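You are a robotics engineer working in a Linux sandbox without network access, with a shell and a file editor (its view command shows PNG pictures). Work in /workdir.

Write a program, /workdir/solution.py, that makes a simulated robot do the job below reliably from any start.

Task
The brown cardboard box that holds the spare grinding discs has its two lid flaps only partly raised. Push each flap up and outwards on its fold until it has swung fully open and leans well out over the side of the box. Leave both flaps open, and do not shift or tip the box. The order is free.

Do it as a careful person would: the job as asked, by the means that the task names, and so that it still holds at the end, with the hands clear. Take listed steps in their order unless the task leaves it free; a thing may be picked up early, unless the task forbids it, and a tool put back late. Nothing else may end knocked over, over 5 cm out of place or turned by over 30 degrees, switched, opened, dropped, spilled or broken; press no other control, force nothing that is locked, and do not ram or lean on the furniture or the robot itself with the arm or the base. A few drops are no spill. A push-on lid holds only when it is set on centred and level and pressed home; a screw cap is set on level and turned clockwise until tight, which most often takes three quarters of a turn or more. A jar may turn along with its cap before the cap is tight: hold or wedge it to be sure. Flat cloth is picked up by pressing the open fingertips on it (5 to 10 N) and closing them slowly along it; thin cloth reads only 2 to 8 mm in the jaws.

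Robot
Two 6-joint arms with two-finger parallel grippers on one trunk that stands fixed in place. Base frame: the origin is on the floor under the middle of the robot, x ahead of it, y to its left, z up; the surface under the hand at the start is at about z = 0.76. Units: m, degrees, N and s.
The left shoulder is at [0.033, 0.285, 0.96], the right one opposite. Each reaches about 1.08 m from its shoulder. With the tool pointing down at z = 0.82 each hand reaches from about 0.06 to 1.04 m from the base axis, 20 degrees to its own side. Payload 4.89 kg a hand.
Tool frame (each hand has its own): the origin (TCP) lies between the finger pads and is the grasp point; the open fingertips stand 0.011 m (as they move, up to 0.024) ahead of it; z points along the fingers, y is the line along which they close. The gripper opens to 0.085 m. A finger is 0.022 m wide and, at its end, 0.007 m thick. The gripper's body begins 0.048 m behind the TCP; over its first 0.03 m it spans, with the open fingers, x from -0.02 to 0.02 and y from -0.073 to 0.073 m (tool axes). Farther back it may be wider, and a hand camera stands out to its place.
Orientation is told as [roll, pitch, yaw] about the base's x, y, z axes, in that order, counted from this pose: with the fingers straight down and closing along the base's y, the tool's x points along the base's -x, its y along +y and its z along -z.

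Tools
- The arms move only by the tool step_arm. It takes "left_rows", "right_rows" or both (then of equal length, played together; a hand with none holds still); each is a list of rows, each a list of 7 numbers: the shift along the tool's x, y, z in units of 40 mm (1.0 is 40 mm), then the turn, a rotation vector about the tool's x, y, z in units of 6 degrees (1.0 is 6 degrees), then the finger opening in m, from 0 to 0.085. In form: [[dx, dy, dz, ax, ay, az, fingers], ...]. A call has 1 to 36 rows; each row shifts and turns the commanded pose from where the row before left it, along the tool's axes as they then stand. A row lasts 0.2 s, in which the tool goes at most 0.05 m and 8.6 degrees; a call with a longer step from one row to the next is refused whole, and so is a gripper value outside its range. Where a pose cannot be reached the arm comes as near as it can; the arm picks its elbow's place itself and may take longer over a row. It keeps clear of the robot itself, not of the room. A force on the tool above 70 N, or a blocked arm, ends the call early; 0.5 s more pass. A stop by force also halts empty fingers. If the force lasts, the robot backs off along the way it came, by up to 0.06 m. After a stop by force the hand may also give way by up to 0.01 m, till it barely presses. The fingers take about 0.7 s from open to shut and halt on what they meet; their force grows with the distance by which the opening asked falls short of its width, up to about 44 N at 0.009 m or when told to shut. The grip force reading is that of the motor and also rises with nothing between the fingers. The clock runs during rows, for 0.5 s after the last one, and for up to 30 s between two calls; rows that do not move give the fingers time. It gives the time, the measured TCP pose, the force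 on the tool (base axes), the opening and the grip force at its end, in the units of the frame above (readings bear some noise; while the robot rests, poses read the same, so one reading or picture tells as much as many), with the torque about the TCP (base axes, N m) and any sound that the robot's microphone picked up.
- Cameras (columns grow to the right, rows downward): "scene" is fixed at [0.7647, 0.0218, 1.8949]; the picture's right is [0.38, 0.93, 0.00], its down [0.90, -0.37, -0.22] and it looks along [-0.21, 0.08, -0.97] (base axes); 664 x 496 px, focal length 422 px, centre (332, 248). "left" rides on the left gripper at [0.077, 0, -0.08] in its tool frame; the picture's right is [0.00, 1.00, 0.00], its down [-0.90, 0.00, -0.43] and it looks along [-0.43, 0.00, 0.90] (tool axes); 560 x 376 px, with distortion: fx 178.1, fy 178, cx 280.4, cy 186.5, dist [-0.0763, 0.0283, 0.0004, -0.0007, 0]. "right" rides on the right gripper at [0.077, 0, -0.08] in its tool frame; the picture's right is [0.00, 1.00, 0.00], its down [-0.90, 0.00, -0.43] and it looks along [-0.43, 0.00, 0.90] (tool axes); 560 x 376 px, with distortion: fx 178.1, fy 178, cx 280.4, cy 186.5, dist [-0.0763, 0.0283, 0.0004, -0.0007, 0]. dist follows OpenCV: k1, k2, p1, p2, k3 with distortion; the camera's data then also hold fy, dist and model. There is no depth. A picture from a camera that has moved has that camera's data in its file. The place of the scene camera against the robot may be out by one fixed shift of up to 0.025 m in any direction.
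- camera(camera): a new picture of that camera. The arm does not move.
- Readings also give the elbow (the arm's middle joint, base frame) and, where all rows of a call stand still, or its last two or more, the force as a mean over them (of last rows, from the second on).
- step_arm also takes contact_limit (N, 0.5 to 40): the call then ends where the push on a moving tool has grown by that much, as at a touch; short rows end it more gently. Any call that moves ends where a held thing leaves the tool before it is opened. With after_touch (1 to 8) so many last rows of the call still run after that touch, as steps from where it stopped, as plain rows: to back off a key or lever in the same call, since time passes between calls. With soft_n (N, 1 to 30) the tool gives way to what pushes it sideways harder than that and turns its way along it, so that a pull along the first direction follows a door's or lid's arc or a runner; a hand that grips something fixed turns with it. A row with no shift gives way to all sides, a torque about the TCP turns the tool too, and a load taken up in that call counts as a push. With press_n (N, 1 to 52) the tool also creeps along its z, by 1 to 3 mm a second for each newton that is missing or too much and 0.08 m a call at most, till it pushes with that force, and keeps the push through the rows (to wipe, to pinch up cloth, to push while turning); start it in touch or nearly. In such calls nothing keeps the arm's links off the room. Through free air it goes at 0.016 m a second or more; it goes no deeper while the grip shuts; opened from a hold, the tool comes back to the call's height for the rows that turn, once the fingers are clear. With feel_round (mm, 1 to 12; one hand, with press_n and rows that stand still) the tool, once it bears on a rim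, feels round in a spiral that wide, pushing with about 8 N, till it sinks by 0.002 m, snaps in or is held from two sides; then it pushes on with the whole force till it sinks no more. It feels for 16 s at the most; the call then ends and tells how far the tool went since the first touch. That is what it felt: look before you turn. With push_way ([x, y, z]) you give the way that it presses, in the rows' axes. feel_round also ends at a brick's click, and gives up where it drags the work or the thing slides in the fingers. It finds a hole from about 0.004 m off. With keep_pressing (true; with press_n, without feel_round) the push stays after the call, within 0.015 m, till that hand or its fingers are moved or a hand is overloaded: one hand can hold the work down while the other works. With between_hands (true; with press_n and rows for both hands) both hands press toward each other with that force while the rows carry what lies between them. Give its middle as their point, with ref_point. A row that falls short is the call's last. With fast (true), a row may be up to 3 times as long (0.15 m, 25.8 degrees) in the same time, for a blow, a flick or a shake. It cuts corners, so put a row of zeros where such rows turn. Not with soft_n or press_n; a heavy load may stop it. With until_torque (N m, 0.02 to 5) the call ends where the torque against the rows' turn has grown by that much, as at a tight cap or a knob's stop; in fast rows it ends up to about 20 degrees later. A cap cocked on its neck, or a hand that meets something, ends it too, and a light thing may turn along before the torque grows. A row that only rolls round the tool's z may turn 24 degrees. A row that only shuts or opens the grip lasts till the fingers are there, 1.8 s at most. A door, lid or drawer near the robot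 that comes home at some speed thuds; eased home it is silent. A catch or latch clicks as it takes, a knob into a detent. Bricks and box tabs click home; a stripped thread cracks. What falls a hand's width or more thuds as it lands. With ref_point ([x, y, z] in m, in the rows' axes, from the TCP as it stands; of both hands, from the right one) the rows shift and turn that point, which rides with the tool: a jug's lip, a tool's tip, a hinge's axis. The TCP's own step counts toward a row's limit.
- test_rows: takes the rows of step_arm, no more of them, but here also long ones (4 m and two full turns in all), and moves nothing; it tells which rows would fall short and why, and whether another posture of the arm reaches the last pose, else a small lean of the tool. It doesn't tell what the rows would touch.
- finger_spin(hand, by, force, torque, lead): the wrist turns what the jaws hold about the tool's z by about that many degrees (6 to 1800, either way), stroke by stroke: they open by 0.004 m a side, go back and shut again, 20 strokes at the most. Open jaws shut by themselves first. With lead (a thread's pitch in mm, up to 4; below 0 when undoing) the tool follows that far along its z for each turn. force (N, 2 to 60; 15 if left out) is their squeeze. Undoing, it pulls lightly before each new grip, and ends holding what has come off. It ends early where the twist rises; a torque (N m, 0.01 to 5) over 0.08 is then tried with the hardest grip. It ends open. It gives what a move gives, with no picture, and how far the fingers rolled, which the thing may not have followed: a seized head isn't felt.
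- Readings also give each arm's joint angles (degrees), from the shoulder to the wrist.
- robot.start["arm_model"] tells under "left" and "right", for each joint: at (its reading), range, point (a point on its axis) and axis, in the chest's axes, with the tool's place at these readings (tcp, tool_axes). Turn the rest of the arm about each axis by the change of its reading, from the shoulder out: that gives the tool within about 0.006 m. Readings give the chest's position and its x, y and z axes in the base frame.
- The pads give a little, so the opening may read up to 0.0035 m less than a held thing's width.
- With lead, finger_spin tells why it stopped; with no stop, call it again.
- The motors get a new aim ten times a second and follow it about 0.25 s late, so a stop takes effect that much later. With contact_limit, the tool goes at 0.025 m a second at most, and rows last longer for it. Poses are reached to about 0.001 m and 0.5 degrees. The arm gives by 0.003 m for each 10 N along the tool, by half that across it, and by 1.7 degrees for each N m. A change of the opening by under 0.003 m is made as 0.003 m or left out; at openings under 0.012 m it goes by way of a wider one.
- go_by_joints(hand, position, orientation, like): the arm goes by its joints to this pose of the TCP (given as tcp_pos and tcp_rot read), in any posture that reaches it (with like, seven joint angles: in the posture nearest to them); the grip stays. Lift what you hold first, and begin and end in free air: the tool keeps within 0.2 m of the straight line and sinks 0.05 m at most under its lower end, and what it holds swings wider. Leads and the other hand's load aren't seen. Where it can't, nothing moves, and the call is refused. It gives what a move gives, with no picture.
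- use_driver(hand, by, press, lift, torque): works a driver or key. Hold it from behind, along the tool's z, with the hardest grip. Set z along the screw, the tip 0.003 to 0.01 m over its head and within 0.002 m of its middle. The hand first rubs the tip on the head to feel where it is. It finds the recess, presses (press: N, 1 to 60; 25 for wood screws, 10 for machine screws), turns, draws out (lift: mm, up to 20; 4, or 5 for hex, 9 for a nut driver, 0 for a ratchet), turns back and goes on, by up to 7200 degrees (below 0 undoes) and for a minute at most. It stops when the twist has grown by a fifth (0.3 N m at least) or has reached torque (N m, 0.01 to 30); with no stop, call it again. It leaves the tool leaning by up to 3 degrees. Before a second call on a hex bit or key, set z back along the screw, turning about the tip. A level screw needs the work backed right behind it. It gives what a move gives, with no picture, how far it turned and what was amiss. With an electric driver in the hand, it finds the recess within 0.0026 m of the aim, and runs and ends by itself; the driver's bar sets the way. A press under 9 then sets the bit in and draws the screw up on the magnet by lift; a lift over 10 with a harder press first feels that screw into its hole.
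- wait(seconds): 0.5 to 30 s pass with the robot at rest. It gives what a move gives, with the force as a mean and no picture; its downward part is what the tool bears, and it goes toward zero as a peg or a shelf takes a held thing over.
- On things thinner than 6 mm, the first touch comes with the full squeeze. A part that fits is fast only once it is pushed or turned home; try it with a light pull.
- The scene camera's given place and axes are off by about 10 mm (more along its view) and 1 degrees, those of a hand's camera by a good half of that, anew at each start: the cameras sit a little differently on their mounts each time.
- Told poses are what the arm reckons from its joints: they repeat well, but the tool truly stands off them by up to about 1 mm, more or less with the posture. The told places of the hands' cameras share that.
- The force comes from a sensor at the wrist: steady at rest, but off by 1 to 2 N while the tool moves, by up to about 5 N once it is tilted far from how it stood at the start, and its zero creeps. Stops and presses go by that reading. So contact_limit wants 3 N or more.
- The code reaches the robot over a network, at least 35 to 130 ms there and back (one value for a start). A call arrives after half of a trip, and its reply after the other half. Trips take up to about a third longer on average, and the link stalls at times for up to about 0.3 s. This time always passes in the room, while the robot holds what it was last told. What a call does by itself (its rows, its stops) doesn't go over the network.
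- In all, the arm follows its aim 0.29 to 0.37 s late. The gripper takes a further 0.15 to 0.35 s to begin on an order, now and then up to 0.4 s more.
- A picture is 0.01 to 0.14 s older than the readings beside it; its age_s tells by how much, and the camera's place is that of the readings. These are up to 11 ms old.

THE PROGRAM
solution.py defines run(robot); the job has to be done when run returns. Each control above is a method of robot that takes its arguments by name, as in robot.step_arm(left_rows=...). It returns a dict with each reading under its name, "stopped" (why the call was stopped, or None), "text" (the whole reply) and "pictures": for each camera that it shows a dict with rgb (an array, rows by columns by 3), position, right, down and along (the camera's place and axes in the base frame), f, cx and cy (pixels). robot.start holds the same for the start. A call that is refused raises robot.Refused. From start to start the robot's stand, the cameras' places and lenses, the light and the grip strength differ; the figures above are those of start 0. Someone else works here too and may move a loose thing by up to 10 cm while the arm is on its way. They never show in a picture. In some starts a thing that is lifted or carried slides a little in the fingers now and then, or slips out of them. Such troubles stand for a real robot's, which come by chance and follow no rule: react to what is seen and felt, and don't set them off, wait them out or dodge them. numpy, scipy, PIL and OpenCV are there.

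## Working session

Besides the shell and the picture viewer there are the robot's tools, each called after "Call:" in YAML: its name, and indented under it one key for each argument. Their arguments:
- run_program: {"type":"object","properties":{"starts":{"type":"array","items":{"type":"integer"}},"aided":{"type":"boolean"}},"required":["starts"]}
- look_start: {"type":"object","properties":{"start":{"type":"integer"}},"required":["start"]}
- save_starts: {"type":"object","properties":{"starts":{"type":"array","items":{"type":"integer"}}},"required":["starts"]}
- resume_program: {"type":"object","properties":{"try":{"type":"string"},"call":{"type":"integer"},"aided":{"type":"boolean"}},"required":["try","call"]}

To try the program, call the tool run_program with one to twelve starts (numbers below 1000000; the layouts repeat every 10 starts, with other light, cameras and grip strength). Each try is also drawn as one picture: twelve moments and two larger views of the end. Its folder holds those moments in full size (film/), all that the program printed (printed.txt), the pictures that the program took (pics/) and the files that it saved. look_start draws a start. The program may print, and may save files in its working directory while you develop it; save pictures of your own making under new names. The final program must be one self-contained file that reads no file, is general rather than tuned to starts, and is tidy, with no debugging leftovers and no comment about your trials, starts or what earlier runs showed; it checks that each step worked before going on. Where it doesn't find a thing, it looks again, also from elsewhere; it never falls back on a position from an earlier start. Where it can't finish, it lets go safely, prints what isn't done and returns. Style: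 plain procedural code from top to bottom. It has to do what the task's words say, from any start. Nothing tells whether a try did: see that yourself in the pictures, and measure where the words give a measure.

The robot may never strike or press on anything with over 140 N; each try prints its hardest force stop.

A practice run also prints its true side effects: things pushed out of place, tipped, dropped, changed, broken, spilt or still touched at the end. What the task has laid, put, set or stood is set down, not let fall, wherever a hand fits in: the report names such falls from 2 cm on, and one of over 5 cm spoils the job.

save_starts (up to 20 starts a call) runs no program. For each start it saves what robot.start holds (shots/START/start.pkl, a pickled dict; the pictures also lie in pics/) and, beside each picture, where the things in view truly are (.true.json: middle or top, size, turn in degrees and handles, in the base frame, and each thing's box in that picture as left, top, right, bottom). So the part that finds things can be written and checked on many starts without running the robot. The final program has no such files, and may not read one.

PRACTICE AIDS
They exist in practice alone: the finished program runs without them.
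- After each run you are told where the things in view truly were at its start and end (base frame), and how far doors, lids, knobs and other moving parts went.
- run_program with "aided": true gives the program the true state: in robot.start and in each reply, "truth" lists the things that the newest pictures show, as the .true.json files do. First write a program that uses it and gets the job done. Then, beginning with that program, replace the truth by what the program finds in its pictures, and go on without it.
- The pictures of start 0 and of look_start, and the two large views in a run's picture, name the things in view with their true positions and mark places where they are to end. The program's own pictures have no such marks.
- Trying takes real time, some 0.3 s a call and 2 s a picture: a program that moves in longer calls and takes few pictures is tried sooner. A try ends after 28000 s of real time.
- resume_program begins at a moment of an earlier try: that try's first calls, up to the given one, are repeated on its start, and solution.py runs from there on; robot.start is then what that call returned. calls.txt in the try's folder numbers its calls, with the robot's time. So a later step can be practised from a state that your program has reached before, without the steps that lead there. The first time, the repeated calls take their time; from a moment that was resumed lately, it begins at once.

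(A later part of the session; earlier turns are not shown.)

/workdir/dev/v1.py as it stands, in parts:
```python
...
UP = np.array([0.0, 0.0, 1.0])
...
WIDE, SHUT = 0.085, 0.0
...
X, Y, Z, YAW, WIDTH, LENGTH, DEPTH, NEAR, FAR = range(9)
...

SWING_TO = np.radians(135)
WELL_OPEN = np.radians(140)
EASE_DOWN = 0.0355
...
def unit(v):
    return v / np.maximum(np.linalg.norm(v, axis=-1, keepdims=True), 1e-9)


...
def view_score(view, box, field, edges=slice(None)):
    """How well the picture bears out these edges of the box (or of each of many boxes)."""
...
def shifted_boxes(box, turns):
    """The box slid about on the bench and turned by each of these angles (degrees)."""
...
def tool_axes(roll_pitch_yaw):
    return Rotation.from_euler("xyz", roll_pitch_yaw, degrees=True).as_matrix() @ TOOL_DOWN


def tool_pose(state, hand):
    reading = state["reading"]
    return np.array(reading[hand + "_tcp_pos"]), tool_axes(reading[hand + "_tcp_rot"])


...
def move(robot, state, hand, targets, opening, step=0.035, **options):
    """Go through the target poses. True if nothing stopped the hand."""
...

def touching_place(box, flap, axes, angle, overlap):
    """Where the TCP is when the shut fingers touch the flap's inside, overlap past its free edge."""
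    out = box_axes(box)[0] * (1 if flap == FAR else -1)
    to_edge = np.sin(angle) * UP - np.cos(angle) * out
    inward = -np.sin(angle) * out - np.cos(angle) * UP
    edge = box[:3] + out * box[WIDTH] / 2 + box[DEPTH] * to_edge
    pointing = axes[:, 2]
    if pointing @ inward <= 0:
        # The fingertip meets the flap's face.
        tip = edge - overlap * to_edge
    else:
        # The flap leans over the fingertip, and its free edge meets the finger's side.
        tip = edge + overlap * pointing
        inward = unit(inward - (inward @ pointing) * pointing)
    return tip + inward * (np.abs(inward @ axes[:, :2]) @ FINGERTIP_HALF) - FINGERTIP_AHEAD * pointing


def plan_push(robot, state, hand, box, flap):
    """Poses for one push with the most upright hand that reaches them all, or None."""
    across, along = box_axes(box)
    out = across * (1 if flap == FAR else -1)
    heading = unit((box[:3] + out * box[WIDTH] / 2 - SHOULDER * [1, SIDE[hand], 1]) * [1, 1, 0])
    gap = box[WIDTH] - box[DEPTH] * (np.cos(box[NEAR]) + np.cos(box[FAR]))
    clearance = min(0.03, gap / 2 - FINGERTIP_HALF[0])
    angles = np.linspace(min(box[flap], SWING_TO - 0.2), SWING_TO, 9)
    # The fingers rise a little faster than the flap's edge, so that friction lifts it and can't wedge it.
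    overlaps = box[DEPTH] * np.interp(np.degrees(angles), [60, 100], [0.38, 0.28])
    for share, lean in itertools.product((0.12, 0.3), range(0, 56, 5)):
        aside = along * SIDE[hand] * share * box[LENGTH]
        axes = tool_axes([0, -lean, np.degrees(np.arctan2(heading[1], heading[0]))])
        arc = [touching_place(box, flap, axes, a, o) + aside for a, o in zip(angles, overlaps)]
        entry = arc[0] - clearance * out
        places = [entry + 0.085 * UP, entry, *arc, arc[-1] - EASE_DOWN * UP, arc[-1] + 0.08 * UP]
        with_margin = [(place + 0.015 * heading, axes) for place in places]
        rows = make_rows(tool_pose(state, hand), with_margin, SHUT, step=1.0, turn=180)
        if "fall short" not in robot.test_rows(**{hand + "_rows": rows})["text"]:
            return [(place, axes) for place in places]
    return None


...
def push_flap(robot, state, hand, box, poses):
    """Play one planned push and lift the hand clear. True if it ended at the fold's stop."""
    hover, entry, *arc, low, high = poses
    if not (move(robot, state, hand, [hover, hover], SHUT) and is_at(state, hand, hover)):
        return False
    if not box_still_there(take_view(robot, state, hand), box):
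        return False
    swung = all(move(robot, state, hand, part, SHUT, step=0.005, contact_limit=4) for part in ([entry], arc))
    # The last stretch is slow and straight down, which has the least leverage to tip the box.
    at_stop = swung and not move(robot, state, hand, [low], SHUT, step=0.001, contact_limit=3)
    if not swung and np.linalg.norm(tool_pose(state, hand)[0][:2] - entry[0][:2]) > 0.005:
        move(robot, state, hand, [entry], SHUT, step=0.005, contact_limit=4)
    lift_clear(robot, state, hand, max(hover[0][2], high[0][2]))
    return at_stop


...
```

```bash
cd /workdir && ls runs/008_start101/pics && python3 -c "
from PIL import Image
import glob
fs=sorted(glob.glob('runs/008_start101/pics/*_right.png'))
print(fs)
ims=[Image.open(f).convert('RGB').crop((140,120,420,376)).resize((700,640),Image.LANCZOS) for f in fs[-2:]]
W=Image.new('RGB',(1400,640))
for i,im in enumerate(ims): W.paste(im,(700*i,0))
W.save('dev/wedge.png')
"
```

```text
031_right.json
031_right.png
037_right.json
037_right.png
['runs/008_start101/pics/031_right.png', 'runs/008_start101/pics/037_right.png']
```

View /workdir/dev/wedge.png

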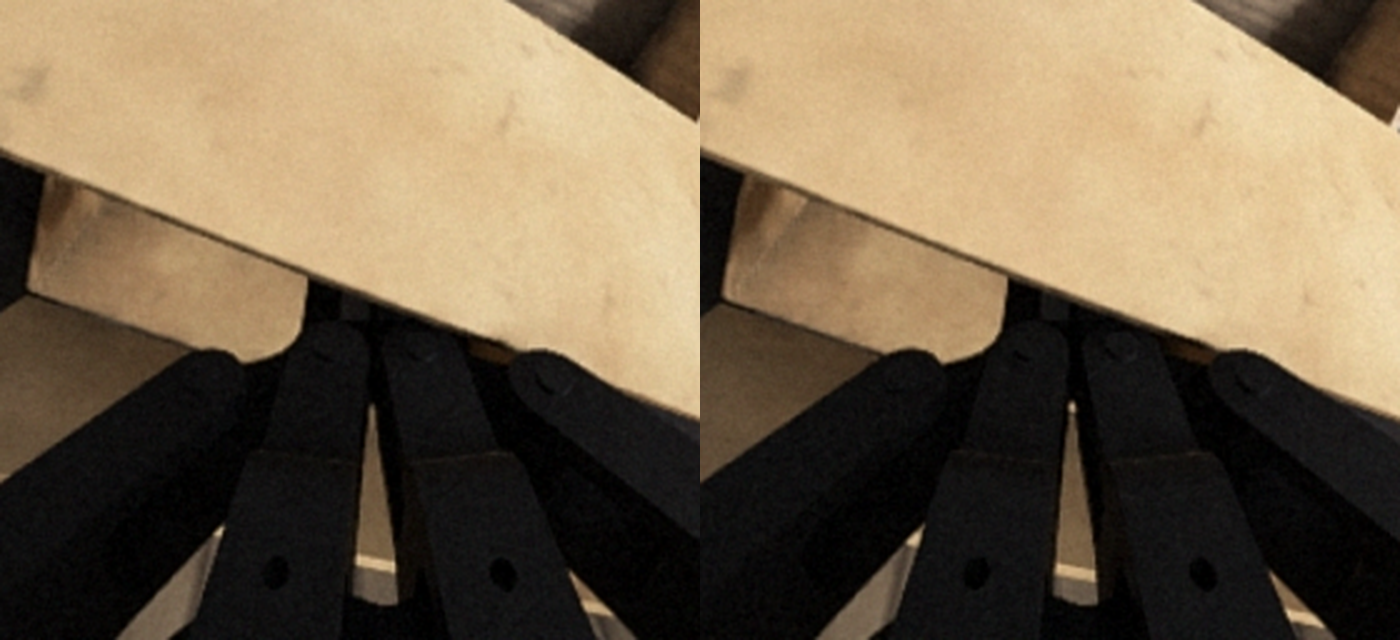

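```bash
cd /workdir && cat > dev/exp_static2.txt <<'EOF'


def run(robot):
    state = {"reading": robot.start}
    hand = "right"
    place0, axes0 = tool_pose(state, hand)
    out = -np.array([np.cos(np.radians(-6.4)), np.sin(np.radians(-6.4)), 0])
    z = axes0[:, 2]
    y = unit(np.cross(z, out))
    y *= np.sign(y @ axes0[:, 1])
    square = np.column_stack([np.cross(y, z), y, z])
    for name, axes, rise in CASES:
        axes = square if axes == "square" else axes0
        place = place0 + rise * UP
        move(robot, state, hand, [(place, axes)], SHUT, step=0.01)
        move(robot, state, hand, [(place + 0.018 * out, axes)], SHUT, step=0.003)
        print(name)
        touched = 0
        for k in range(16):
            rows = [(axes.T @ out * 0.0015 / 0.04).tolist() + [0, 0, 0, 0.0]] + [[0, 0, 0, 0, 0, 0, 0.0]] * 4
            r = robot.step_arm(right_rows=rows)
            state["reading"] = r
            print("  ", k, r["right_tcp_pos"], r["right_wrist_force"])
            if np.linalg.norm(r["right_wrist_force"]) > 3.5:
                break
        robot.camera(camera="right")
        move(robot, state, hand, [(place, axes)], SHUT, step=0.01)
    move(robot, state, hand, [(place + 0.09 * UP, axes)], SHUT, step=0.01)
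EOF
(cat dev/v1.py; echo 'CASES=[("square, deep", "square", 0.0), ("square, 6mm higher", "square", 0.006), ("square, 14 mm higher", "square", 0.014)]'; cat dev/exp_static2.txt) > solution.py
```

```text
(no output)
```

Call:
resume_program:
  try: "007_start101"
  call: 17
  aided: true

```text
start 101: the program ran to its end; ended at 121 s after 61 calls; force stops 0; side effects: none; picture: runs/009_start101/film.png
truly, at the start (base frame, m): front box flap middle [0.744, -0.019, 1.02], turned to 60.0 degrees (shut 0.0, open 150.0); back box flap middle [0.888, -0.036, 1.02], turned to 60.0 degrees (shut 0.0, open 150.0); bench grinder switch middle [0.441, -0.176, 0.888], turned to 0.0 degrees (shut 0.0, open 60.0)
truly, at the end (base frame, m): front box flap middle [0.734, -0.018, 1.024], turned to 73.2 degrees (shut 0.0, open 150.0); back box flap middle [0.888, -0.036, 1.02], turned to 59.9 degrees (shut 0.0, open 150.0); cardboard box middle [0.816, -0.027, 0.869], turned -97.0 degrees; old car battery middle [0.9, -0.255, 0.865], turned -96.0 degrees; spare grinding disc middle [0.819, -0.088, 0.767], turned -70.0 degrees; spare grinding disc middle [0.813, 0.033, 0.767], turned -90.0 degrees; flanged hub middle [0.845, 0.149, 0.8], turned -90.0 degrees; grease tin lid middle [1.0, 0.144, 0.856], turned -90.0 degrees; short bolt middle [0.741, -0.187, 0.775], turned -90.0 degrees; short bolt middle [0.75, -0.212, 0.775], turned -90.0 degrees; grease tin middle [1.0, 0.144, 0.809], turned -90.0 degrees
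truly, parts that move: front box flap turns from 0 (shut) to 150 (open) degrees: 60 at the start, 60 to 73.2 on the way, 73.2 at the end; back box flap turns from 0 (shut) to 150 (open) degrees: 60 at the start, 59.9 to 60 on the way, 59.9 at the end; bench grinder switch turns from 0 (shut) to 60 (open) degrees: 0 at the start, 0 to 0 on the way, 0 at the end; spindle lock button slides from 0 (shut) to 3 (open) mm: -0 at the start, -0 to -0 on the way, -0 at the end; drill chuck turns from 0 (shut) to 360 (open) degrees: 0 at the start, 0 to 0 on the way, 0 at the end
square, deep
   0 [0.7836, -0.0536, 1.0451] [-0.2, 0.0, 0.0]
   1 [0.7817, -0.0533, 1.0451] [0.5, 0.3, 0.2]
   2 [0.7808, -0.0531, 1.045] [0.4, 0.2, 0.4]
   3 [0.7787, -0.0529, 1.0451] [-0.3, -0.3, 0.1]
   4 [0.7777, -0.0527, 1.045] [0.4, -0.1, 0.2]
   5 [0.7761, -0.0527, 1.0455] [0.7, 0.2, 1.8]
   6 [0.7747, -0.0524, 1.0454] [1.4, 0.1, 2.5]
   7 [0.7726, -0.0524, 1.0444] [0.1, 0.1, 0.2]
   8 [0.7715, -0.0522, 1.0444] [-0.2, 0.1, 0.1]
   9 [0.7697, -0.0521, 1.0446] [0.2, -0.1, 0.0]
   10 [0.7689, -0.0519, 1.0447] [0.2, 0.0, 0.1]
   11 [0.7666, -0.0517, 1.0442] [0.2, 0.2, 0.5]
   12 [0.7657, -0.0514, 1.0443] [0.0, 0.0, 0.3]
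   13 [0.7639, -0.0512, 1.0441] [0.2, -0.2, 0.2]
   14 [0.7629, -0.0513, 1.044] [-0.1, 0.3, 0.2]
   15 [0.7609, -0.051, 1.0441] [0.0, -0.1, 0.6]
square, 6mm higher
   0 [0.7841, -0.0538, 1.0506] [0.4, -0.2, 0.0]
   1 [0.7823, -0.0536, 1.0502] [-0.2, -0.2, -0.1]
   2 [0.7813, -0.0537, 1.0502] [-0.1, -0.3, 0.1]
   3 [0.7789, -0.0533, 1.05] [-0.2, 0.0, 0.2]
   4 [0.7779, -0.0532, 1.0501] [-0.3, -0.1, -0.1]
   5 [0.7762, -0.0531, 1.0503] [-0.1, -0.3, 0.4]
   6 [0.7752, -0.0528, 1.0501] [0.0, -0.2, 0.3]
   7 [0.773, -0.0529, 1.0502] [0.5, 0.1, 0.1]
   8 [0.7721, -0.0525, 1.05] [0.1, -0.3, -0.2]
   9 [0.7702, -0.0524, 1.0502] [-0.2, -0.3, 0.5]
   10 [0.7692, -0.0522, 1.0501] [0.0, -0.1, 0.7]
   11 [0.7672, -0.052, 1.0501] [0.0, 0.0, 0.2]
   12 [0.7662, -0.0518, 1.05] [0.1, -0.5, 0.4]
   13 [0.7643, -0.0514, 1.0498] [-0.7, -0.2, -0.2]
   14 [0.7633, -0.0514, 1.0501] [0.4, 0.0, 0.5]
   15 [0.7612, -0.0511, 1.0501] [-0.4, 0.1, 0.1]
square, 14 mm higher
   0 [0.7833, -0.0533, 1.0588] [-0.1, 0.3, -0.2]
   1 [0.7814, -0.0533, 1.0587] [-0.2, 0.1, -0.2]
   2 [0.7803, -0.0528, 1.0587] [-0.2, 0.0, 0.2]
   3 [0.7785, -0.0527, 1.0588] [-0.4, 0.3, 0.5]
   4 [0.7773, -0.0527, 1.0588] [-0.3, 0.1, 0.2]
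   5 [0.7754, -0.0523, 1.0586] [-0.1, 0.1, 0.5]
   6 [0.7744, -0.0522, 1.0589] [0.0, -0.2, 0.0]
   7 [0.772, -0.0519, 1.0585] [0.1, 0.3, -0.1]
   8 [0.7712, -0.0519, 1.0586] [0.1, 0.4, -0.6]
   9 [0.7695, -0.0516, 1.0584] [0.1, 0.8, 0.0]
   10 [0.7684, -0.0514, 1.0587] [-0.3, 0.5, -0.1]
   11 [0.7662, -0.0513, 1.0582] [-0.3, 0.2, -0.2]
   12 [0.7652, -0.0511, 1.0582] [-0.5, -0.3, -0.2]
   13 [0.7632, -0.0508, 1.0581] [-0.2, -0.4, 0.5]
   14 [0.7621, -0.0508, 1.0583] [0.1, 0.0, 0.1]
   15 [0.7605, -0.0504, 1.058] [-0.3, -0.1, 0.2]
```

```bash
cd /workdir && (cat dev/v1.py; echo 'CASES=[("square, 16 mm higher", "square", 0.016)]'; cat dev/exp_static2.txt) > solution.py
```

```text
(no output)
```

Call:
resume_program:
  try: "007_start101"
  call: 17
  aided: true

```text
start 101: the program ran to its end; ended at 58 s after 21 calls; force stops 0; side effects: none; picture: runs/010_start101/film.png
truly, at the start (base frame, m): front box flap middle [0.744, -0.019, 1.02], turned to 60.0 degrees (shut 0.0, open 150.0); back box flap middle [0.888, -0.036, 1.02], turned to 60.0 degrees (shut 0.0, open 150.0); bench grinder switch middle [0.441, -0.176, 0.888], turned to 0.0 degrees (shut 0.0, open 60.0)
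truly, at the end (base frame, m): front box flap middle [0.736, -0.018, 1.023], turned to 70.3 degrees (shut 0.0, open 150.0); back box flap middle [0.888, -0.036, 1.02], turned to 59.9 degrees (shut 0.0, open 150.0); cardboard box middle [0.816, -0.027, 0.869], turned -97.0 degrees; old car battery middle [0.9, -0.255, 0.865], turned -96.0 degrees; spare grinding disc middle [0.819, -0.088, 0.767], turned -70.0 degrees; spare grinding disc middle [0.813, 0.033, 0.767], turned -90.0 degrees; flanged hub middle [0.845, 0.149, 0.8], turned -90.0 degrees; grease tin lid middle [1.0, 0.144, 0.856], turned -90.0 degrees; short bolt middle [0.741, -0.187, 0.775], turned -90.0 degrees; short bolt middle [0.75, -0.212, 0.775], turned -90.0 degrees; grease tin middle [1.0, 0.144, 0.809], turned -90.0 degrees
truly, parts that move: front box flap turns from 0 (shut) to 150 (open) degrees: 60 at the start, 60 to 70.3 on the way, 70.3 at the end; back box flap turns from 0 (shut) to 150 (open) degrees: 60 at the start, 59.9 to 60 on the way, 59.9 at the end; bench grinder switch turns from 0 (shut) to 60 (open) degrees: 0 at the start, 0 to 0 on the way, 0 at the end; spindle lock button slides from 0 (shut) to 3 (open) mm: -0 at the start, -0 to -0 on the way, -0 at the end; drill chuck turns from 0 (shut) to 360 (open) degrees: 0 at the start, 0 to 0 on the way, 0 at the end
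square, 16 mm higher
   0 [0.7831, -0.0535, 1.061] [-0.3, -0.4, 0.1]
   1 [0.7822, -0.0533, 1.061] [0.4, 0.1, 0.3]
   2 [0.7804, -0.0531, 1.0607] [0.3, 0.1, 0.5]
   3 [0.7793, -0.053, 1.0609] [-0.2, 0.0, 0.5]
   4 [0.7773, -0.0528, 1.0605] [0.2, 0.2, -0.1]
   5 [0.7761, -0.0525, 1.0605] [-0.3, 0.2, 0.2]
   6 [0.7742, -0.0524, 1.0603] [-0.1, 0.1, 0.1]
   7 [0.7733, -0.0524, 1.0604] [0.4, -0.3, 0.2]
   8 [0.7714, -0.0522, 1.0602] [0.0, -0.1, 0.1]
   9 [0.7703, -0.0519, 1.0603] [0.1, -0.3, 0.0]
   10 [0.7684, -0.0517, 1.0605] [0.2, 0.1, 0.1]
   11 [0.7674, -0.0512, 1.0604] [0.0, 0.4, 0.1]
   12 [0.7653, -0.0512, 1.0603] [-0.2, 0.1, 0.0]
   13 [0.7644, -0.0512, 1.0604] [0.2, 0.0, 0.1]
   14 [0.7624, -0.0508, 1.06] [-0.1, 0.4, 0.3]
   15 [0.7614, -0.0508, 1.0602] [0.3, -0.1, 0.6]
```

```bash
cd /workdir && (cat dev/v1.py; echo 'CASES=[("oblique, 16 mm higher", "oblique", 0.016)]'; cat dev/exp_static2.txt) > solution.py
```

```text
(no output)
```

Call:
resume_program:
  try: "007_start101"
  call: 17
  aided: true

```text
start 101: the program ran to its end; ended at 58 s after 21 calls; force stops 0; side effects: none; picture: runs/011_start101/film.png
truly, at the start (base frame, m): front box flap middle [0.744, -0.019, 1.02], turned to 60.0 degrees (shut 0.0, open 150.0); back box flap middle [0.888, -0.036, 1.02], turned to 60.0 degrees (shut 0.0, open 150.0); bench grinder switch middle [0.441, -0.176, 0.888], turned to 0.0 degrees (shut 0.0, open 60.0)
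truly, at the end (base frame, m): front box flap middle [0.736, -0.018, 1.023], turned to 70.7 degrees (shut 0.0, open 150.0); back box flap middle [0.888, -0.036, 1.02], turned to 59.9 degrees (shut 0.0, open 150.0); cardboard box middle [0.816, -0.027, 0.869], turned -97.0 degrees; old car battery middle [0.9, -0.255, 0.865], turned -96.0 degrees; spare grinding disc middle [0.819, -0.088, 0.767], turned -70.0 degrees; spare grinding disc middle [0.813, 0.033, 0.767], turned -90.0 degrees; flanged hub middle [0.845, 0.149, 0.8], turned -90.0 degrees; grease tin lid middle [1.0, 0.144, 0.856], turned -90.0 degrees; short bolt middle [0.741, -0.187, 0.775], turned -90.0 degrees; short bolt middle [0.75, -0.212, 0.775], turned -90.0 degrees; grease tin middle [1.0, 0.144, 0.809], turned -90.0 degrees
truly, parts that move: front box flap turns from 0 (shut) to 150 (open) degrees: 60 at the start, 60 to 70.7 on the way, 70.7 at the end; back box flap turns from 0 (shut) to 150 (open) degrees: 60 at the start, 59.9 to 60 on the way, 59.9 at the end; bench grinder switch turns from 0 (shut) to 60 (open) degrees: 0 at the start, 0 to 0 on the way, 0 at the end; spindle lock button slides from 0 (shut) to 3 (open) mm: -0 at the start, -0 to -0 on the way, -0 at the end; drill chuck turns from 0 (shut) to 360 (open) degrees: 0 at the start, 0 to 0 on the way, 0 at the end
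oblique, 16 mm higher
   0 [0.7841, -0.0534, 1.0609] [0.1, 0.3, 0.3]
   1 [0.7828, -0.0533, 1.0609] [0.0, 0.1, 0.2]
   2 [0.7806, -0.0531, 1.0609] [0.0, 0.4, 0.3]
   3 [0.7797, -0.0532, 1.0605] [-0.2, 0.1, 0.2]
   4 [0.7779, -0.0527, 1.0606] [0.3, -0.1, -0.1]
   5 [0.7767, -0.0524, 1.0606] [-0.2, -0.1, 0.1]
   6 [0.7748, -0.0523, 1.0606] [0.4, 0.0, 0.3]
   7 [0.7739, -0.0522, 1.0606] [0.3, 0.1, 0.1]
   8 [0.772, -0.0521, 1.0604] [0.2, 0.2, -0.2]
   9 [0.7709, -0.0518, 1.0605] [-0.1, 0.1, 0.0]
   10 [0.769, -0.0516, 1.0607] [0.0, -0.4, -0.3]
   11 [0.768, -0.0511, 1.0606] [-0.2, 0.1, 0.3]
   12 [0.7659, -0.0511, 1.0605] [0.3, -0.3, 0.2]
   13 [0.765, -0.0511, 1.0607] [0.1, -0.3, -0.1]
   14 [0.7632, -0.0507, 1.0605] [-0.2, -0.1, 0.3]
   15 [0.7622, -0.0507, 1.0603] [-0.1, 0.0, 0.1]
```

```bash
cd /workdir && cp dev/v1.py dev/v2.py && python3 - <<'EOF'
p='dev/v2.py'
s=open(p).read()
def rep(a,b):
    global s
    assert s.count(a)==1,(a,s.count(a))
    s=s.replace(a,b)
rep('''SWING_TO = np.radians(135)
''','''# The fingertips reach this far past a flap's edge: deeper, it would catch under the finger links.
OVERLAP = 0.024
TOUCH_FORCE = 3
SWING_TO = np.radians(135)
''')
rep('''def touching_place(box, flap, axes, angle, overlap):
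    """Where the TCP is when the shut fingers touch the flap's inside, overlap past its free edge."""''',
'''def pushing_axes(heading, lean, along):
    """Tool axes that lean towards the heading, rolled so that the fingers lie flat to the fold."""
    pointing = np.sin(lean) * heading - np.cos(lean) * UP
    closing = unit(along - (along @ pointing) * pointing)
    return np.column_stack([np.cross(closing, pointing), closing, pointing])


def touching_place(box, flap, axes, angle):
    """Where the TCP is when the shut fingers touch the flap's inside near its free edge."""''')
rep("tip = edge - overlap * to_edge","tip = edge - OVERLAP * to_edge")
rep("tip = edge + overlap * pointing","tip = edge + OVERLAP * pointing")
rep('''    # The fingers rise a little faster than the flap's edge, so that friction lifts it and can't wedge it.
    overlaps = box[DEPTH] * np.interp(np.degrees(angles), [60, 100], [0.38, 0.28])
''','')
rep('''        axes = tool_axes([0, -lean, np.degrees(np.arctan2(heading[1], heading[0]))])
        arc = [touching_place(box, flap, axes, a, o) + aside for a, o in zip(angles, overlaps)]
''','''        axes = pushing_axes(heading, np.radians(lean), along)
        arc = [touching_place(box, flap, axes, angle) + aside for angle in angles]
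''')
s=s.replace("contact_limit=4","contact_limit=TOUCH_FORCE").replace("contact_limit=3","contact_limit=TOUCH_FORCE")
open(p,'w').write(s)
EOF
python3 - <<'EOF'
p='/workdir/dev/logwrap.txt'
s=open(p).read()
s=s.replace('''            if r["stopped"]:
                print("    ", r["text"][:400].replace("\\n", " | "))
''','')
s=s.replace('''"T", r[hand + "_wrist_torque"], "STOP:", r["stopped"])''','''"STOP:", (r["stopped"] or "")[:18])''')
s=s.replace('''def run(robot):
    _plain_run''','''_plain_still = box_still_there


def box_still_there(view, box):
    boxes = shifted_boxes(box, [0])
    scores = view_score(view, boxes, "soft")
    d = np.linalg.norm(boxes[:, :2] - box[:2], axis=1)
    print("hover near %.2f far %.2f" % (scores[d < 0.012].max(), scores[d > 0.025].max()), _plain_still(view, box))
    return _plain_still(view, box)


def run(robot):
    _plain_run''')
open(p,'w').write(s)
EOF
cat dev/v2.py dev/logwrap.txt > solution.py; diff dev/v1.py dev/v2.py
```

```text
50a51,53
> # The fingertips reach this far past a flap's edge: deeper, it would catch under the finger links.
> OVERLAP = 0.024
> TOUCH_FORCE = 3
475,476c478,486
< def touching_place(box, flap, axes, angle, overlap):
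<     """Where the TCP is when the shut fingers touch the flap's inside, overlap past its free edge."""
---
> def pushing_axes(heading, lean, along):
>     """Tool axes that lean towards the heading, rolled so that the fingers lie flat to the fold."""
>     pointing = np.sin(lean) * heading - np.cos(lean) * UP
>     closing = unit(along - (along @ pointing) * pointing)
>     return np.column_stack([np.cross(closing, pointing), closing, pointing])
> 
> 
> def touching_place(box, flap, axes, angle):
>     """Where the TCP is when the shut fingers touch the flap's inside near its free edge."""
484c494
<         tip = edge - overlap * to_edge
---
>         tip = edge - OVERLAP * to_edge
487c497
<         tip = edge + overlap * pointing
---
>         tip = edge + OVERLAP * pointing
500,501d509
<     # The fingers rise a little faster than the flap's edge, so that friction lifts it and can't wedge it.
<     overlaps = box[DEPTH] * np.interp(np.degrees(angles), [60, 100], [0.38, 0.28])
504,505c512,513
<         axes = tool_axes([0, -lean, np.degrees(np.arctan2(heading[1], heading[0]))])
<         arc = [touching_place(box, flap, axes, a, o) + aside for a, o in zip(angles, overlaps)]
---
>         axes = pushing_axes(heading, np.radians(lean), along)
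>         arc = [touching_place(box, flap, axes, angle) + aside for angle in angles]
528c536
<     swung = all(move(robot, state, hand, part, SHUT, step=0.005, contact_limit=4) for part in ([entry], arc))
---
>     swung = all(move(robot, state, hand, part, SHUT, step=0.005, contact_limit=TOUCH_FORCE) for part in ([entry], arc))
530c538
<     at_stop = swung and not move(robot, state, hand, [low], SHUT, step=0.001, contact_limit=3)
---
>     at_stop = swung and not move(robot, state, hand, [low], SHUT, step=0.001, contact_limit=TOUCH_FORCE)
532c540
<         move(robot, state, hand, [entry], SHUT, step=0.005, contact_limit=4)
---
>         move(robot, state, hand, [entry], SHUT, step=0.005, contact_limit=TOUCH_FORCE)
```

Call:
run_program:
  starts: [101,1,2,3,4,5]
  aided: true

```text
start 101: the program ran to its end; ended at 77 s after 47 calls; force stops 0; side effects: none; picture: runs/012_start101/film.png
truly, at the start (base frame, m): front box flap middle [0.744, -0.019, 1.02], turned to 60.0 degrees (shut 0.0, open 150.0); back box flap middle [0.888, -0.036, 1.02], turned to 60.0 degrees (shut 0.0, open 150.0); bench grinder switch middle [0.441, -0.176, 0.888], turned to 0.0 degrees (shut 0.0, open 60.0)
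truly, at the end (base frame, m): front box flap middle [0.682, -0.012, 1.002], turned to 150.0 degrees (shut 0.0, open 150.0); back box flap middle [0.95, -0.043, 1.002], turned to 150.0 degrees (shut 0.0, open 150.0)
truly, parts that move: front box flap turns from 0 (shut) to 150 (open) degrees: 60 at the start, 60 to 150 on the way, 150 at the end; back box flap turns from 0 (shut) to 150 (open) degrees: 60 at the start, 59.9 to 150 on the way, 150 at the end; bench grinder switch turns from 0 (shut) to 60 (open) degrees: 0 at the start, 0 to 0 on the way, 0 at the end; spindle lock button slides from 0 (shut) to 3 (open) mm: -0 at the start, -0 to -0 on the way, -0 at the end; drill chuck turns from 0 (shut) to 360 (open) degrees: 0 at the start, 0 to 0 on the way, 0 at the end; grinding disc turns from 0 (shut) to 360 (open) degrees: -0 at the start, -0 to -0 on the way, -0 at the end; drill torque collar turns from 0 (shut) to 120 (open) degrees: 0 at the start, 0 to 0 on the way, 0 at the end; angle grinder switch slides from 0 (shut) to 9 (open) mm: -0 at the start, -0 to -0 on the way, -0 at the end
box ([0.8124, -0.0247, 0.9697, 0.1977, 0.2573, 0.0991], [-6.2, 61.4, 62.2])
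hover near 0.39 far 0.21 True
17 right 17 rows lim 3 t 24.5 pos [0.7993, -0.0555, 1.0566] rot [2.0, -4.2, -6.2] F [0.0, 0.2, 0.1] STOP: 
18 right 34 rows lim 3 t 31.9 pos [0.6623, -0.0403, 1.0529] rot [2.6, -4.3, -6.2] F [0.3, 0.5, 0.4] STOP: 
19 right 36 rows lim 3 t 35.1 pos [0.6628, -0.0405, 1.0431] rot [2.6, -4.3, -6.2] F [0.7, -0.4, 0.8] STOP: stopped in row 13 
box ([0.8168, -0.0275, 0.9681, 0.1925, 0.2574, 0.1009], [-6.6, 148.6, 62.3])
hover near 0.45 far 0.23 True
36 right 18 rows lim 3 t 52.3 pos [0.8213, -0.0629, 1.0512] rot [10.9, -28.1, -6.7] F [0.7, -0.4, 0.8] STOP: 
37 right 31 rows lim 3 t 59.1 pos [0.9478, -0.0786, 1.0466] rot [10.9, -28.1, -6.7] F [1.0, 0.0, 0.9] STOP: 
38 right 36 rows lim 3 t 63.0 pos [0.9477, -0.0786, 1.0332] rot [10.8, -28.1, -6.7] F [0.1, 0.7, 2.5] STOP: stopped in row 16 
box ([0.8145, -0.0253, 0.9705, 0.1867, 0.2573, 0.0998], [-6.6, 150.3, 150.2])
Done: the front flap stands at 150 degrees from shut.
Done: the back flap stands at 150 degrees from shut.
The box stands 2 mm from where it was first measured.

start 1: the program ran to its end; ended at 80 s after 48 calls; force stops 0; side effects: none; picture: runs/012_start1/film.png
truly, at the start (base frame, m): front box flap middle [0.744, -0.019, 1.02], turned to 60.0 degrees (shut 0.0, open 150.0); back box flap middle [0.888, -0.036, 1.02], turned to 60.0 degrees (shut 0.0, open 150.0); bench grinder switch middle [0.441, -0.176, 0.888], turned to 0.0 degrees (shut 0.0, open 60.0); grinding wheel middle [0.39, -0.34, 0.868], turned to 0.0 degrees (shut 0.0, open 360.0); bench grinder middle [0.494, -0.317, 0.862], turned -90.0 degrees; wet grinder switch middle [0.592, -0.567, 0.972], turned to -0.0 degrees (shut 0.0, open 40.0); wire wheel middle [0.39, -0.453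, 0.868], turned to 0.0 degrees (shut 0.0, open 360.0); spindle lock button middle [0.439, -0.029, 0.844], slid to -0.0 (shut 0.0, open 0.003); left tool rest middle [0.337, -0.343, 0.834], turned to 0.0 degrees (shut 0.0, open 20.0); drill direction switch middle [0.445, 0.182, 0.809], slid to 0.0 (shut 0.0, open 0.005); left tool rest wing nut middle [0.337, -0.319, 0.826], turned to 0.0 degrees (shut 0.0, open 180.0); drill trigger middle [0.419, 0.166, 0.793], slid to -0.0 (shut 0.0, open 0.008); angle grinder switch middle [0.358, 0.02, 0.817], slid to -0.0 (shut 0.0, open 0.009); drill torque collar middle [0.468, 0.113, 0.79], turned to 0.0 degrees (shut 0.0, open 120.0)
truly, at the end (base frame, m): front box flap middle [0.682, -0.012, 1.002], turned to 150.0 degrees (shut 0.0, open 150.0); back box flap middle [0.95, -0.043, 1.002], turned to 150.0 degrees (shut 0.0, open 150.0)
truly, parts that move: front box flap turns from 0 (shut) to 150 (open) degrees: 60 at the start, 60 to 150 on the way, 150 at the end; back box flap turns from 0 (shut) to 150 (open) degrees: 60 at the start, 59.9 to 150 on the way, 150 at the end; bench grinder switch turns from 0 (shut) to 60 (open) degrees: 0 at the start, 0 to 0 on the way, 0 at the end; grinding wheel turns from 0 (shut) to 360 (open) degrees: 0 at the start, 0 to 0 on the way, 0 at the end; wet grinder switch turns from 0 (shut) to 40 (open) degrees: -0 at the start, -0 to -0 on the way, -0 at the end; wire wheel turns from 0 (shut) to 360 (open) degrees: 0 at the start, 0 to 0 on the way, 0 at the end; spindle lock button slides from 0 (shut) to 3 (open) mm: -0 at the start, -0 to -0 on the way, -0 at the end; left tool rest turns from 0 (shut) to 20 (open) degrees: 0 at the start, 0 to 0 on the way, 0 at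 the end
box ([0.813, -0.0279, 0.9736, 0.1955, 0.2528, 0.0996], [-6.3, 60.9, 61.8])
hover near 0.54 far 0.24 True
18 right 17 rows lim 3 t 24.4 pos [0.8005, -0.0586, 1.0627] rot [4.7, -8.9, -6.6] F [-0.1, 0.3, 1.1] STOP: 
19 right 34 rows lim 3 t 31.9 pos [0.6625, -0.0433, 1.0578] rot [4.7, -8.9, -6.1] F [0.1, 0.8, 0.8] STOP: 
20 right 36 rows lim 3 t 36.1 pos [0.6612, -0.0438, 1.0423] rot [4.7, -8.9, -6.1] F [0.3, 0.6, 1.6] STOP: stopped in row 18 
box ([0.8169, -0.0297, 0.9751, 0.1877, 0.251, 0.0973], [-6.6, 148.9, 62.2])
hover near 0.51 far 0.22 True
37 right 17 rows lim 3 t 52.9 pos [0.8218, -0.0647, 1.0571] rot [11.1, -28.1, -7.0] F [0.3, 0.9, 0.9] STOP: 
38 right 31 rows lim 3 t 59.8 pos [0.9447, -0.0801, 1.0505] rot [10.7, -28.1, -6.3] F [0.4, 0.4, 0.9] STOP: 
39 right 36 rows lim 3 t 65.5 pos [0.9432, -0.0777, 1.0296] rot [10.7, -28.2, -6.8] F [-0.1, 0.3, 2.2] STOP: stopped in row 25 
box ([0.817, -0.0284, 0.9783, 0.1866, 0.2507, 0.0958], [-6.6, 151.6, 151.3])
Done: the front flap stands at 152 degrees from shut.
Done: the back flap stands at 151 degrees from shut.
The box stands 4 mm from where it was first measured.

start 2: the program ran to its end; ended at 84 s after 49 calls; force stops 0; side effects: none; picture: runs/012_start2/film.png
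truly, at the start (base frame, m): front box flap middle [0.744, 0.031, 1.02], turned to 60.0 degrees (shut 0.0, open 150.0); back box flap middle [0.888, 0.014, 1.02], turned to 60.0 degrees (shut 0.0, open 150.0); bench grinder switch middle [0.441, -0.126, 0.888], turned to 0.0 degrees (shut 0.0, open 60.0); grinding wheel middle [0.39, -0.29, 0.868], turned to 0.0 degrees (shut 0.0, open 360.0); bench grinder middle [0.494, -0.267, 0.862], turned -90.0 degrees; left tool rest middle [0.337, -0.293, 0.834], turned to 0.0 degrees (shut 0.0, open 20.0); left tool rest wing nut middle [0.337, -0.269, 0.826], turned to 0.0 degrees (shut 0.0, open 180.0); spindle lock button middle [0.439, 0.021, 0.844], slid to -0.0 (shut 0.0, open 0.003); wire wheel middle [0.39, -0.402, 0.868], turned to 0.0 degrees (shut 0.0, open 360.0); wet grinder switch middle [0.592, -0.517, 0.972], turned to -0.0 degrees (shut 0.0, open 40.0)
truly, at the end (base frame, m): front box flap middle [0.682, 0.038, 1.002], turned to 150.0 degrees (shut 0.0, open 150.0); back box flap middle [0.95, 0.007, 1.002], turned to 150.0 degrees (shut 0.0, open 150.0)
truly, parts that move: front box flap turns from 0 (shut) to 150 (open) degrees: 60 at the start, 60 to 150 on the way, 150 at the end; back box flap turns from 0 (shut) to 150 (open) degrees: 60 at the start, 59.8 to 150 on the way, 150 at the end; bench grinder switch turns from 0 (shut) to 60 (open) degrees: 0 at the start, 0 to 0 on the way, 0 at the end; grinding wheel turns from 0 (shut) to 360 (open) degrees: 0 at the start, 0 to 0 on the way, 0 at the end; left tool rest turns from 0 (shut) to 20 (open) degrees: 0 at the start, 0 to 0 on the way, 0 at the end; left tool rest wing nut turns from 0 (shut) to 180 (open) degrees: 0 at the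 start, 0 to 0 on the way, 0 at the end; spindle lock button slides from 0 (shut) to 3 (open) mm: -0 at the start, -0 to -0 on the way, -0 at the end; wire wheel turns from 0 (shut) to 360 (open) degrees: 0 at the start, 0 to 0 on the way, 0 at the end
box ([0.813, 0.0227, 0.9795, 0.1937, 0.2484, 0.095], [-6.7, 59.0, 61.5])
hover near 0.50 far 0.22 True
18 left 17 rows lim 3 t 26.0 pos [0.8097, 0.054, 1.0631] rot [-2.4, -9.8, -6.7] F [-0.3, -0.1, 0.4] STOP: 
19 left 34 rows lim 3 t 33.5 pos [0.6721, 0.0701, 1.0608] rot [-2.3, -9.4, -6.7] F [0.2, -0.6, 0.4] STOP: 
20 left 36 rows lim 3 t 39.0 pos [0.6738, 0.0697, 1.0397] rot [-2.3, -9.4, -6.7] F [0.5, -0.7, 1.6] STOP: stopped in row 24 
box ([0.8169, 0.0214, 0.976, 0.1856, 0.2476, 0.0957], [-6.3, 149.5, 62.4])
hover near 0.47 far 0.23 True
38 left 17 rows lim 3 t 57.1 pos [0.8257, 0.053, 1.0543] rot [-6.4, -34.3, -6.1] F [-1.7, -1.7, 1.2] STOP: 
39 left 31 rows lim 3 t 64.0 pos [0.9471, 0.0393, 1.0488] rot [-6.1, -34.7, -6.7] F [-1.2, -1.6, 1.2] STOP: 
40 left 36 rows lim 3 t 69.5 pos [0.9482, 0.0394, 1.029] rot [-6.1, -34.7, -6.7] F [-1.7, -1.4, 1.9] STOP: stopped in row 24 
box ([0.8155, 0.0214, 0.9754, 0.1816, 0.2491, 0.0967], [-6.0, 149.3, 150.8])
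Done: the front flap stands at 149 degrees from shut.
Done: the back flap stands at 151 degrees from shut.
The box stands 3 mm from where it was first measured.

start 3: the program ran to its end; ended at 80 s after 47 calls; force stops 0; side effects: none; picture: runs/012_start3/film.png
truly, at the start (base frame, m): front box flap middle [0.744, 0.081, 1.02], turned to 60.0 degrees (shut 0.0, open 150.0); back box flap middle [0.888, 0.064, 1.02], turned to 60.0 degrees (shut 0.0, open 150.0); bench grinder switch middle [0.441, -0.076, 0.888], turned to 0.0 degrees (shut 0.0, open 60.0); grinding wheel middle [0.39, -0.24, 0.868], turned to 0.0 degrees (shut 0.0, open 360.0); left tool rest middle [0.337, -0.243, 0.834], turned to 0.0 degrees (shut 0.0, open 20.0); spindle lock button middle [0.439, 0.071, 0.844], slid to -0.0 (shut 0.0, open 0.003); bench grinder middle [0.494, -0.217, 0.862], turned -90.0 degrees
truly, at the end (base frame, m): front box flap middle [0.682, 0.088, 1.002], turned to 150.0 degrees (shut 0.0, open 150.0); back box flap middle [0.95, 0.057, 1.002], turned to 150.0 degrees (shut 0.0, open 150.0)
truly, parts that move: front box flap turns from 0 (shut) to 150 (open) degrees: 60 at the start, 60 to 150 on the way, 150 at the end; back box flap turns from 0 (shut) to 150 (open) degrees: 60 at the start, 59.9 to 150 on the way, 150 at the end; bench grinder switch turns from 0 (shut) to 60 (open) degrees: 0 at the start, 0 to 0 on the way, 0 at the end; grinding wheel turns from 0 (shut) to 360 (open) degrees: 0 at the start, 0 to 0 on the way, 0 at the end; left tool rest turns from 0 (shut) to 20 (open) degrees: 0 at the start, 0 to 0 on the way, 0 at the end; spindle lock button slides from 0 (shut) to 3 (open) mm: -0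 at the start, -0 to -0 on the way, -0 at the end; drill chuck turns from 0 (shut) to 360 (open) degrees: 0 at the start, 0 to 0 on the way, 0 at the end; drill torque collar turns from 0 (shut) to 120 (open) degrees: 0 at the start, 0 to 0 on the way, 0 at the end
box ([0.8116, 0.0699, 0.9742, 0.1967, 0.2473, 0.0991], [-6.7, 59.4, 61.2])
hover near 0.46 far 0.20 True
17 left 17 rows lim 3 t 25.2 pos [0.807, 0.1002, 1.0606] rot [-1.1, -4.9, -6.7] F [-0.4, 0.3, 0.9] STOP: 
18 left 34 rows lim 3 t 32.7 pos [0.6691, 0.1176, 1.0573] rot [-0.6, -4.8, -6.7] F [0.1, 0.0, 0.4] STOP: 
19 left 36 rows lim 3 t 36.8 pos [0.6693, 0.1177, 1.0431] rot [-0.6, -4.8, -6.7] F [0.0, -0.1, 1.2] STOP: stopped in row 17 
box ([0.8172, 0.0689, 0.976, 0.1856, 0.2466, 0.0963], [-6.5, 150.1, 61.2])
hover near 0.50 far 0.21 True
36 left 18 rows lim 3 t 54.2 pos [0.8274, 0.0993, 1.0547] rot [-4.0, -29.8, -6.3] F [0.2, -0.2, 1.8] STOP: 
37 left 30 rows lim 3 t 60.9 pos [0.9489, 0.0851, 1.0504] rot [-4.0, -29.6, -6.8] F [0.0, -0.2, 1.5] STOP: 
38 left 36 rows lim 3 t 66.4 pos [0.9492, 0.0862, 1.0295] rot [-4.0, -29.8, -6.8] F [-0.4, -0.4, 1.8] STOP: stopped in row 24 
box ([0.8153, 0.07, 0.9745, 0.1811, 0.2476, 0.0958], [-6.4, 150.8, 150.4])
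Done: the front flap stands at 151 degrees from shut.
Done: the back flap stands at 150 degrees from shut.
The box stands 4 mm from where it was first measured.

start 4: the program ran to its end; ended at 83 s after 48 calls; force stops 0; side effects: none; picture: runs/012_start4/film.png
truly, at the start (base frame, m): front box flap middle [0.744, -0.019, 1.02], turned to 60.0 degrees (shut 0.0, open 150.0); back box flap middle [0.888, -0.036, 1.02], turned to 60.0 degrees (shut 0.0, open 150.0); bench grinder switch middle [0.441, -0.176, 0.888], turned to 0.0 degrees (shut 0.0, open 60.0); grinding wheel middle [0.39, -0.34, 0.868], turned to 0.0 degrees (shut 0.0, open 360.0); bench grinder middle [0.494, -0.317, 0.862], turned -90.0 degrees; drill direction switch middle [0.445, 0.182, 0.809], slid to 0.0 (shut 0.0, open 0.005); spindle lock button middle [0.439, -0.029, 0.844], slid to -0.0 (shut 0.0, open 0.003); wet grinder switch middle [0.592, -0.567, 0.972], turned to -0.0 degrees (shut 0.0, open 40.0); drill trigger middle [0.419, 0.166, 0.793], slid to -0.0 (shut 0.0, open 0.008); wire wheel middle [0.39, -0.453, 0.868], turned to 0.0 degrees (shut 0.0, open 360.0); drill torque collar middle [0.468, 0.113, 0.79], turned to 0.0 degrees (shut 0.0, open 120.0); electric drill middle [0.392, 0.2, 0.797], turned -90.0 degrees; angle grinder switch middle [0.358, 0.02, 0.817], slid to -0.0 (shut 0.0, open 0.009); left tool rest middle [0.337, -0.343, 0.834], turned to 0.0 degrees (shut 0.0, open 20.0); drill chuck middle [0.471, 0.079, 0.79], turned to 0.0 degrees (shut 0.0, open 360.0); left tool rest wing nut middle [0.337, -0.319, 0.826], turned to 0.0 degrees (shut 0.0, open 180.0)
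truly, at the end (base frame, m): front box flap middle [0.682, -0.012, 1.002], turned to 150.0 degrees (shut 0.0, open 150.0); back box flap middle [0.95, -0.043, 1.002], turned to 150.0 degrees (shut 0.0, open 150.0)
truly, parts that move: front box flap turns from 0 (shut) to 150 (open) degrees: 60 at the start, 60 to 150 on the way, 150 at the end; back box flap turns from 0 (shut) to 150 (open) degrees: 60 at the start, 59.8 to 150 on the way, 150 at the end; bench grinder switch turns from 0 (shut) to 60 (open) degrees: 0 at the start, 0 to 0 on the way, 0 at the end; grinding wheel turns from 0 (shut) to 360 (open) degrees: 0 at the start, 0 to 0 on the way, 0 at the end; drill direction switch slides from 0 (shut) to 5 (open) mm: 0 at the start, 0 to 0 on the way, 0 at the end; spindle lock button slides from 0 (shut) to 3 (open) mm: -0 at the start, -0 to -0 on the way, -0 at the end; wet grinder switch turns from 0 (shut) to 40 (open) degrees: -0 at the start, -0 to -0 on the way, -0 at the end; drill trigger slides from 0 (shut) to 8 (open) mm: -0 at the start, -0 to -0 on the way, -0 at the end
box ([0.8158, -0.0231, 0.9734, 0.1887, 0.2502, 0.1046], [-5.7, 70.6, 61.3])
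hover near 0.39 far 0.20 True
18 right 18 rows lim 3 t 25.7 pos [0.7949, -0.0518, 1.0726] rot [4.6, -9.2, -5.6] F [0.1, 0.1, 0.6] STOP: 
19 right 31 rows lim 3 t 32.7 pos [0.6653, -0.0394, 1.0608] rot [4.3, -8.8, -5.5] F [0.0, 0.6, 0.7] STOP: 
20 right 36 rows lim 3 t 37.8 pos [0.6648, -0.0395, 1.0412] rot [4.4, -8.9, -5.6] F [0.1, 0.3, 1.6] STOP: stopped in row 23 
box ([0.8175, -0.0286, 0.9778, 0.1879, 0.2513, 0.097], [-6.3, 149.4, 62.7])
hover near 0.49 far 0.22 True
37 right 17 rows lim 3 t 55.6 pos [0.8234, -0.0638, 1.0594] rot [10.8, -28.1, -6.4] F [-0.8, 0.4, 1.1] STOP: 
38 right 30 rows lim 3 t 62.4 pos [0.9443, -0.0769, 1.0536] rot [10.8, -28.0, -6.4] F [-1.3, 0.7, 0.5] STOP: 
39 right 36 rows lim 3 t 68.0 pos [0.9436, -0.0777, 1.0304] rot [10.8, -28.1, -6.4] F [-1.1, 0.5, 1.9] STOP: stopped in row 25 
box ([0.8162, -0.0276, 0.9769, 0.1844, 0.2519, 0.0974], [-6.3, 149.6, 149.4])
Done: the front flap stands at 150 degrees from shut.
Done: the back flap stands at 149 degrees from shut.
The box stands 5 mm from where it was first measured.

start 5: the program ran to its end; ended at 84 s after 49 calls; force stops 0; side effects: none; picture: runs/012_start5/film.png
truly, at the start (base frame, m): front box flap middle [0.744, 0.031, 1.02], turned to 60.0 degrees (shut 0.0, open 150.0); back box flap middle [0.888, 0.014, 1.02], turned to 60.0 degrees (shut 0.0, open 150.0); bench grinder switch middle [0.441, -0.126, 0.888], turned to 0.0 degrees (shut 0.0, open 60.0); grinding wheel middle [0.39, -0.29, 0.868], turned to 0.0 degrees (shut 0.0, open 360.0); bench grinder middle [0.494, -0.267, 0.862], turned -90.0 degrees; spindle lock button middle [0.439, 0.021, 0.844], slid to -0.0 (shut 0.0, open 0.003); left tool rest middle [0.337, -0.293, 0.834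], turned to 0.0 degrees (shut 0.0, open 20.0); left tool rest wing nut middle [0.337, -0.269, 0.826], turned to 0.0 degrees (shut 0.0, open 180.0); wire wheel middle [0.39, -0.402, 0.868], turned to 0.0 degrees (shut 0.0, open 360.0); drill direction switch middle [0.445, 0.232, 0.809], slid to 0.0 (shut 0.0, open 0.005); angle grinder switch middle [0.358, 0.07, 0.817], slid to -0.0 (shut 0.0, open 0.009)
truly, at the end (base frame, m): front box flap middle [0.682, 0.038, 1.002], turned to 150.0 degrees (shut 0.0, open 150.0); back box flap middle [0.95, 0.007, 1.002], turned to 150.0 degrees (shut 0.0, open 150.0)
truly, parts that move: front box flap turns from 0 (shut) to 150 (open) degrees: 60 at the start, 60 to 150 on the way, 150 at the end; back box flap turns from 0 (shut) to 150 (open) degrees: 60 at the start, 59.8 to 150 on the way, 150 at the end; bench grinder switch turns from 0 (shut) to 60 (open) degrees: 0 at the start, 0 to 0 on the way, 0 at the end; grinding wheel turns from 0 (shut) to 360 (open) degrees: 0 at the start, 0 to 0 on the way, 0 at the end; spindle lock button slides from 0 (shut) to 3 (open) mm: -0 at the start, -0 to -0 on the way, -0 at the end; left tool rest turns from 0 (shut) to 20 (open) degrees: 0 at the start, 0 to 0 on the way, 0 at the end; left tool rest wing nut turns from 0 (shut) to 180 (open) degrees: 0 at the start, 0 to 0 on the way, 0 at the end; wire wheel turns from 0 (shut) to 360 (open) degrees: 0 at the start, 0 to 0 on the way, 0 at the end
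box ([0.812, 0.0214, 0.9775, 0.1938, 0.2497, 0.0955], [-7.1, 59.6, 61.8])
hover near 0.51 far 0.23 True
18 left 17 rows lim 3 t 26.1 pos [0.8084, 0.0524, 1.0617] rot [-2.0, -9.7, -6.9] F [0.8, 0.7, 0.3] STOP: 
19 left 35 rows lim 3 t 33.8 pos [0.6717, 0.0707, 1.0581] rot [-2.4, -10.0, -7.3] F [1.8, -0.2, 0.4] STOP: 
20 left 36 rows lim 3 t 38.7 pos [0.6714, 0.0702, 1.0405] rot [-2.8, -9.6, -7.3] F [1.0, 0.0, 0.6] STOP: stopped in row 21 
box ([0.8163, 0.0188, 0.978, 0.1856, 0.2479, 0.0957], [-6.6, 150.4, 61.5])
hover near 0.49 far 0.22 True
38 left 18 rows lim 3 t 56.8 pos [0.8251, 0.05, 1.0565] rot [-6.4, -34.7, -6.3] F [1.7, 1.0, -1.3] STOP: 
39 left 31 rows lim 3 t 63.8 pos [0.9469, 0.0361, 1.0497] rot [-5.9, -34.3, -7.1] F [1.3, 0.2, -0.4] STOP: 
40 left 35 rows lim 3 t 69.6 pos [0.9459, 0.0367, 1.0269] rot [-5.9, -34.3, -7.1] F [1.6, 0.3, -0.8] STOP: stopped in row 26 
box ([0.8148, 0.0206, 0.9742, 0.1827, 0.2506, 0.0961], [-6.5, 149.6, 149.9])
Done: the front flap stands at 150 degrees from shut.
Done: the back flap stands at 150 degrees from shut.
The box stands 3 mm from where it was first measured.
```

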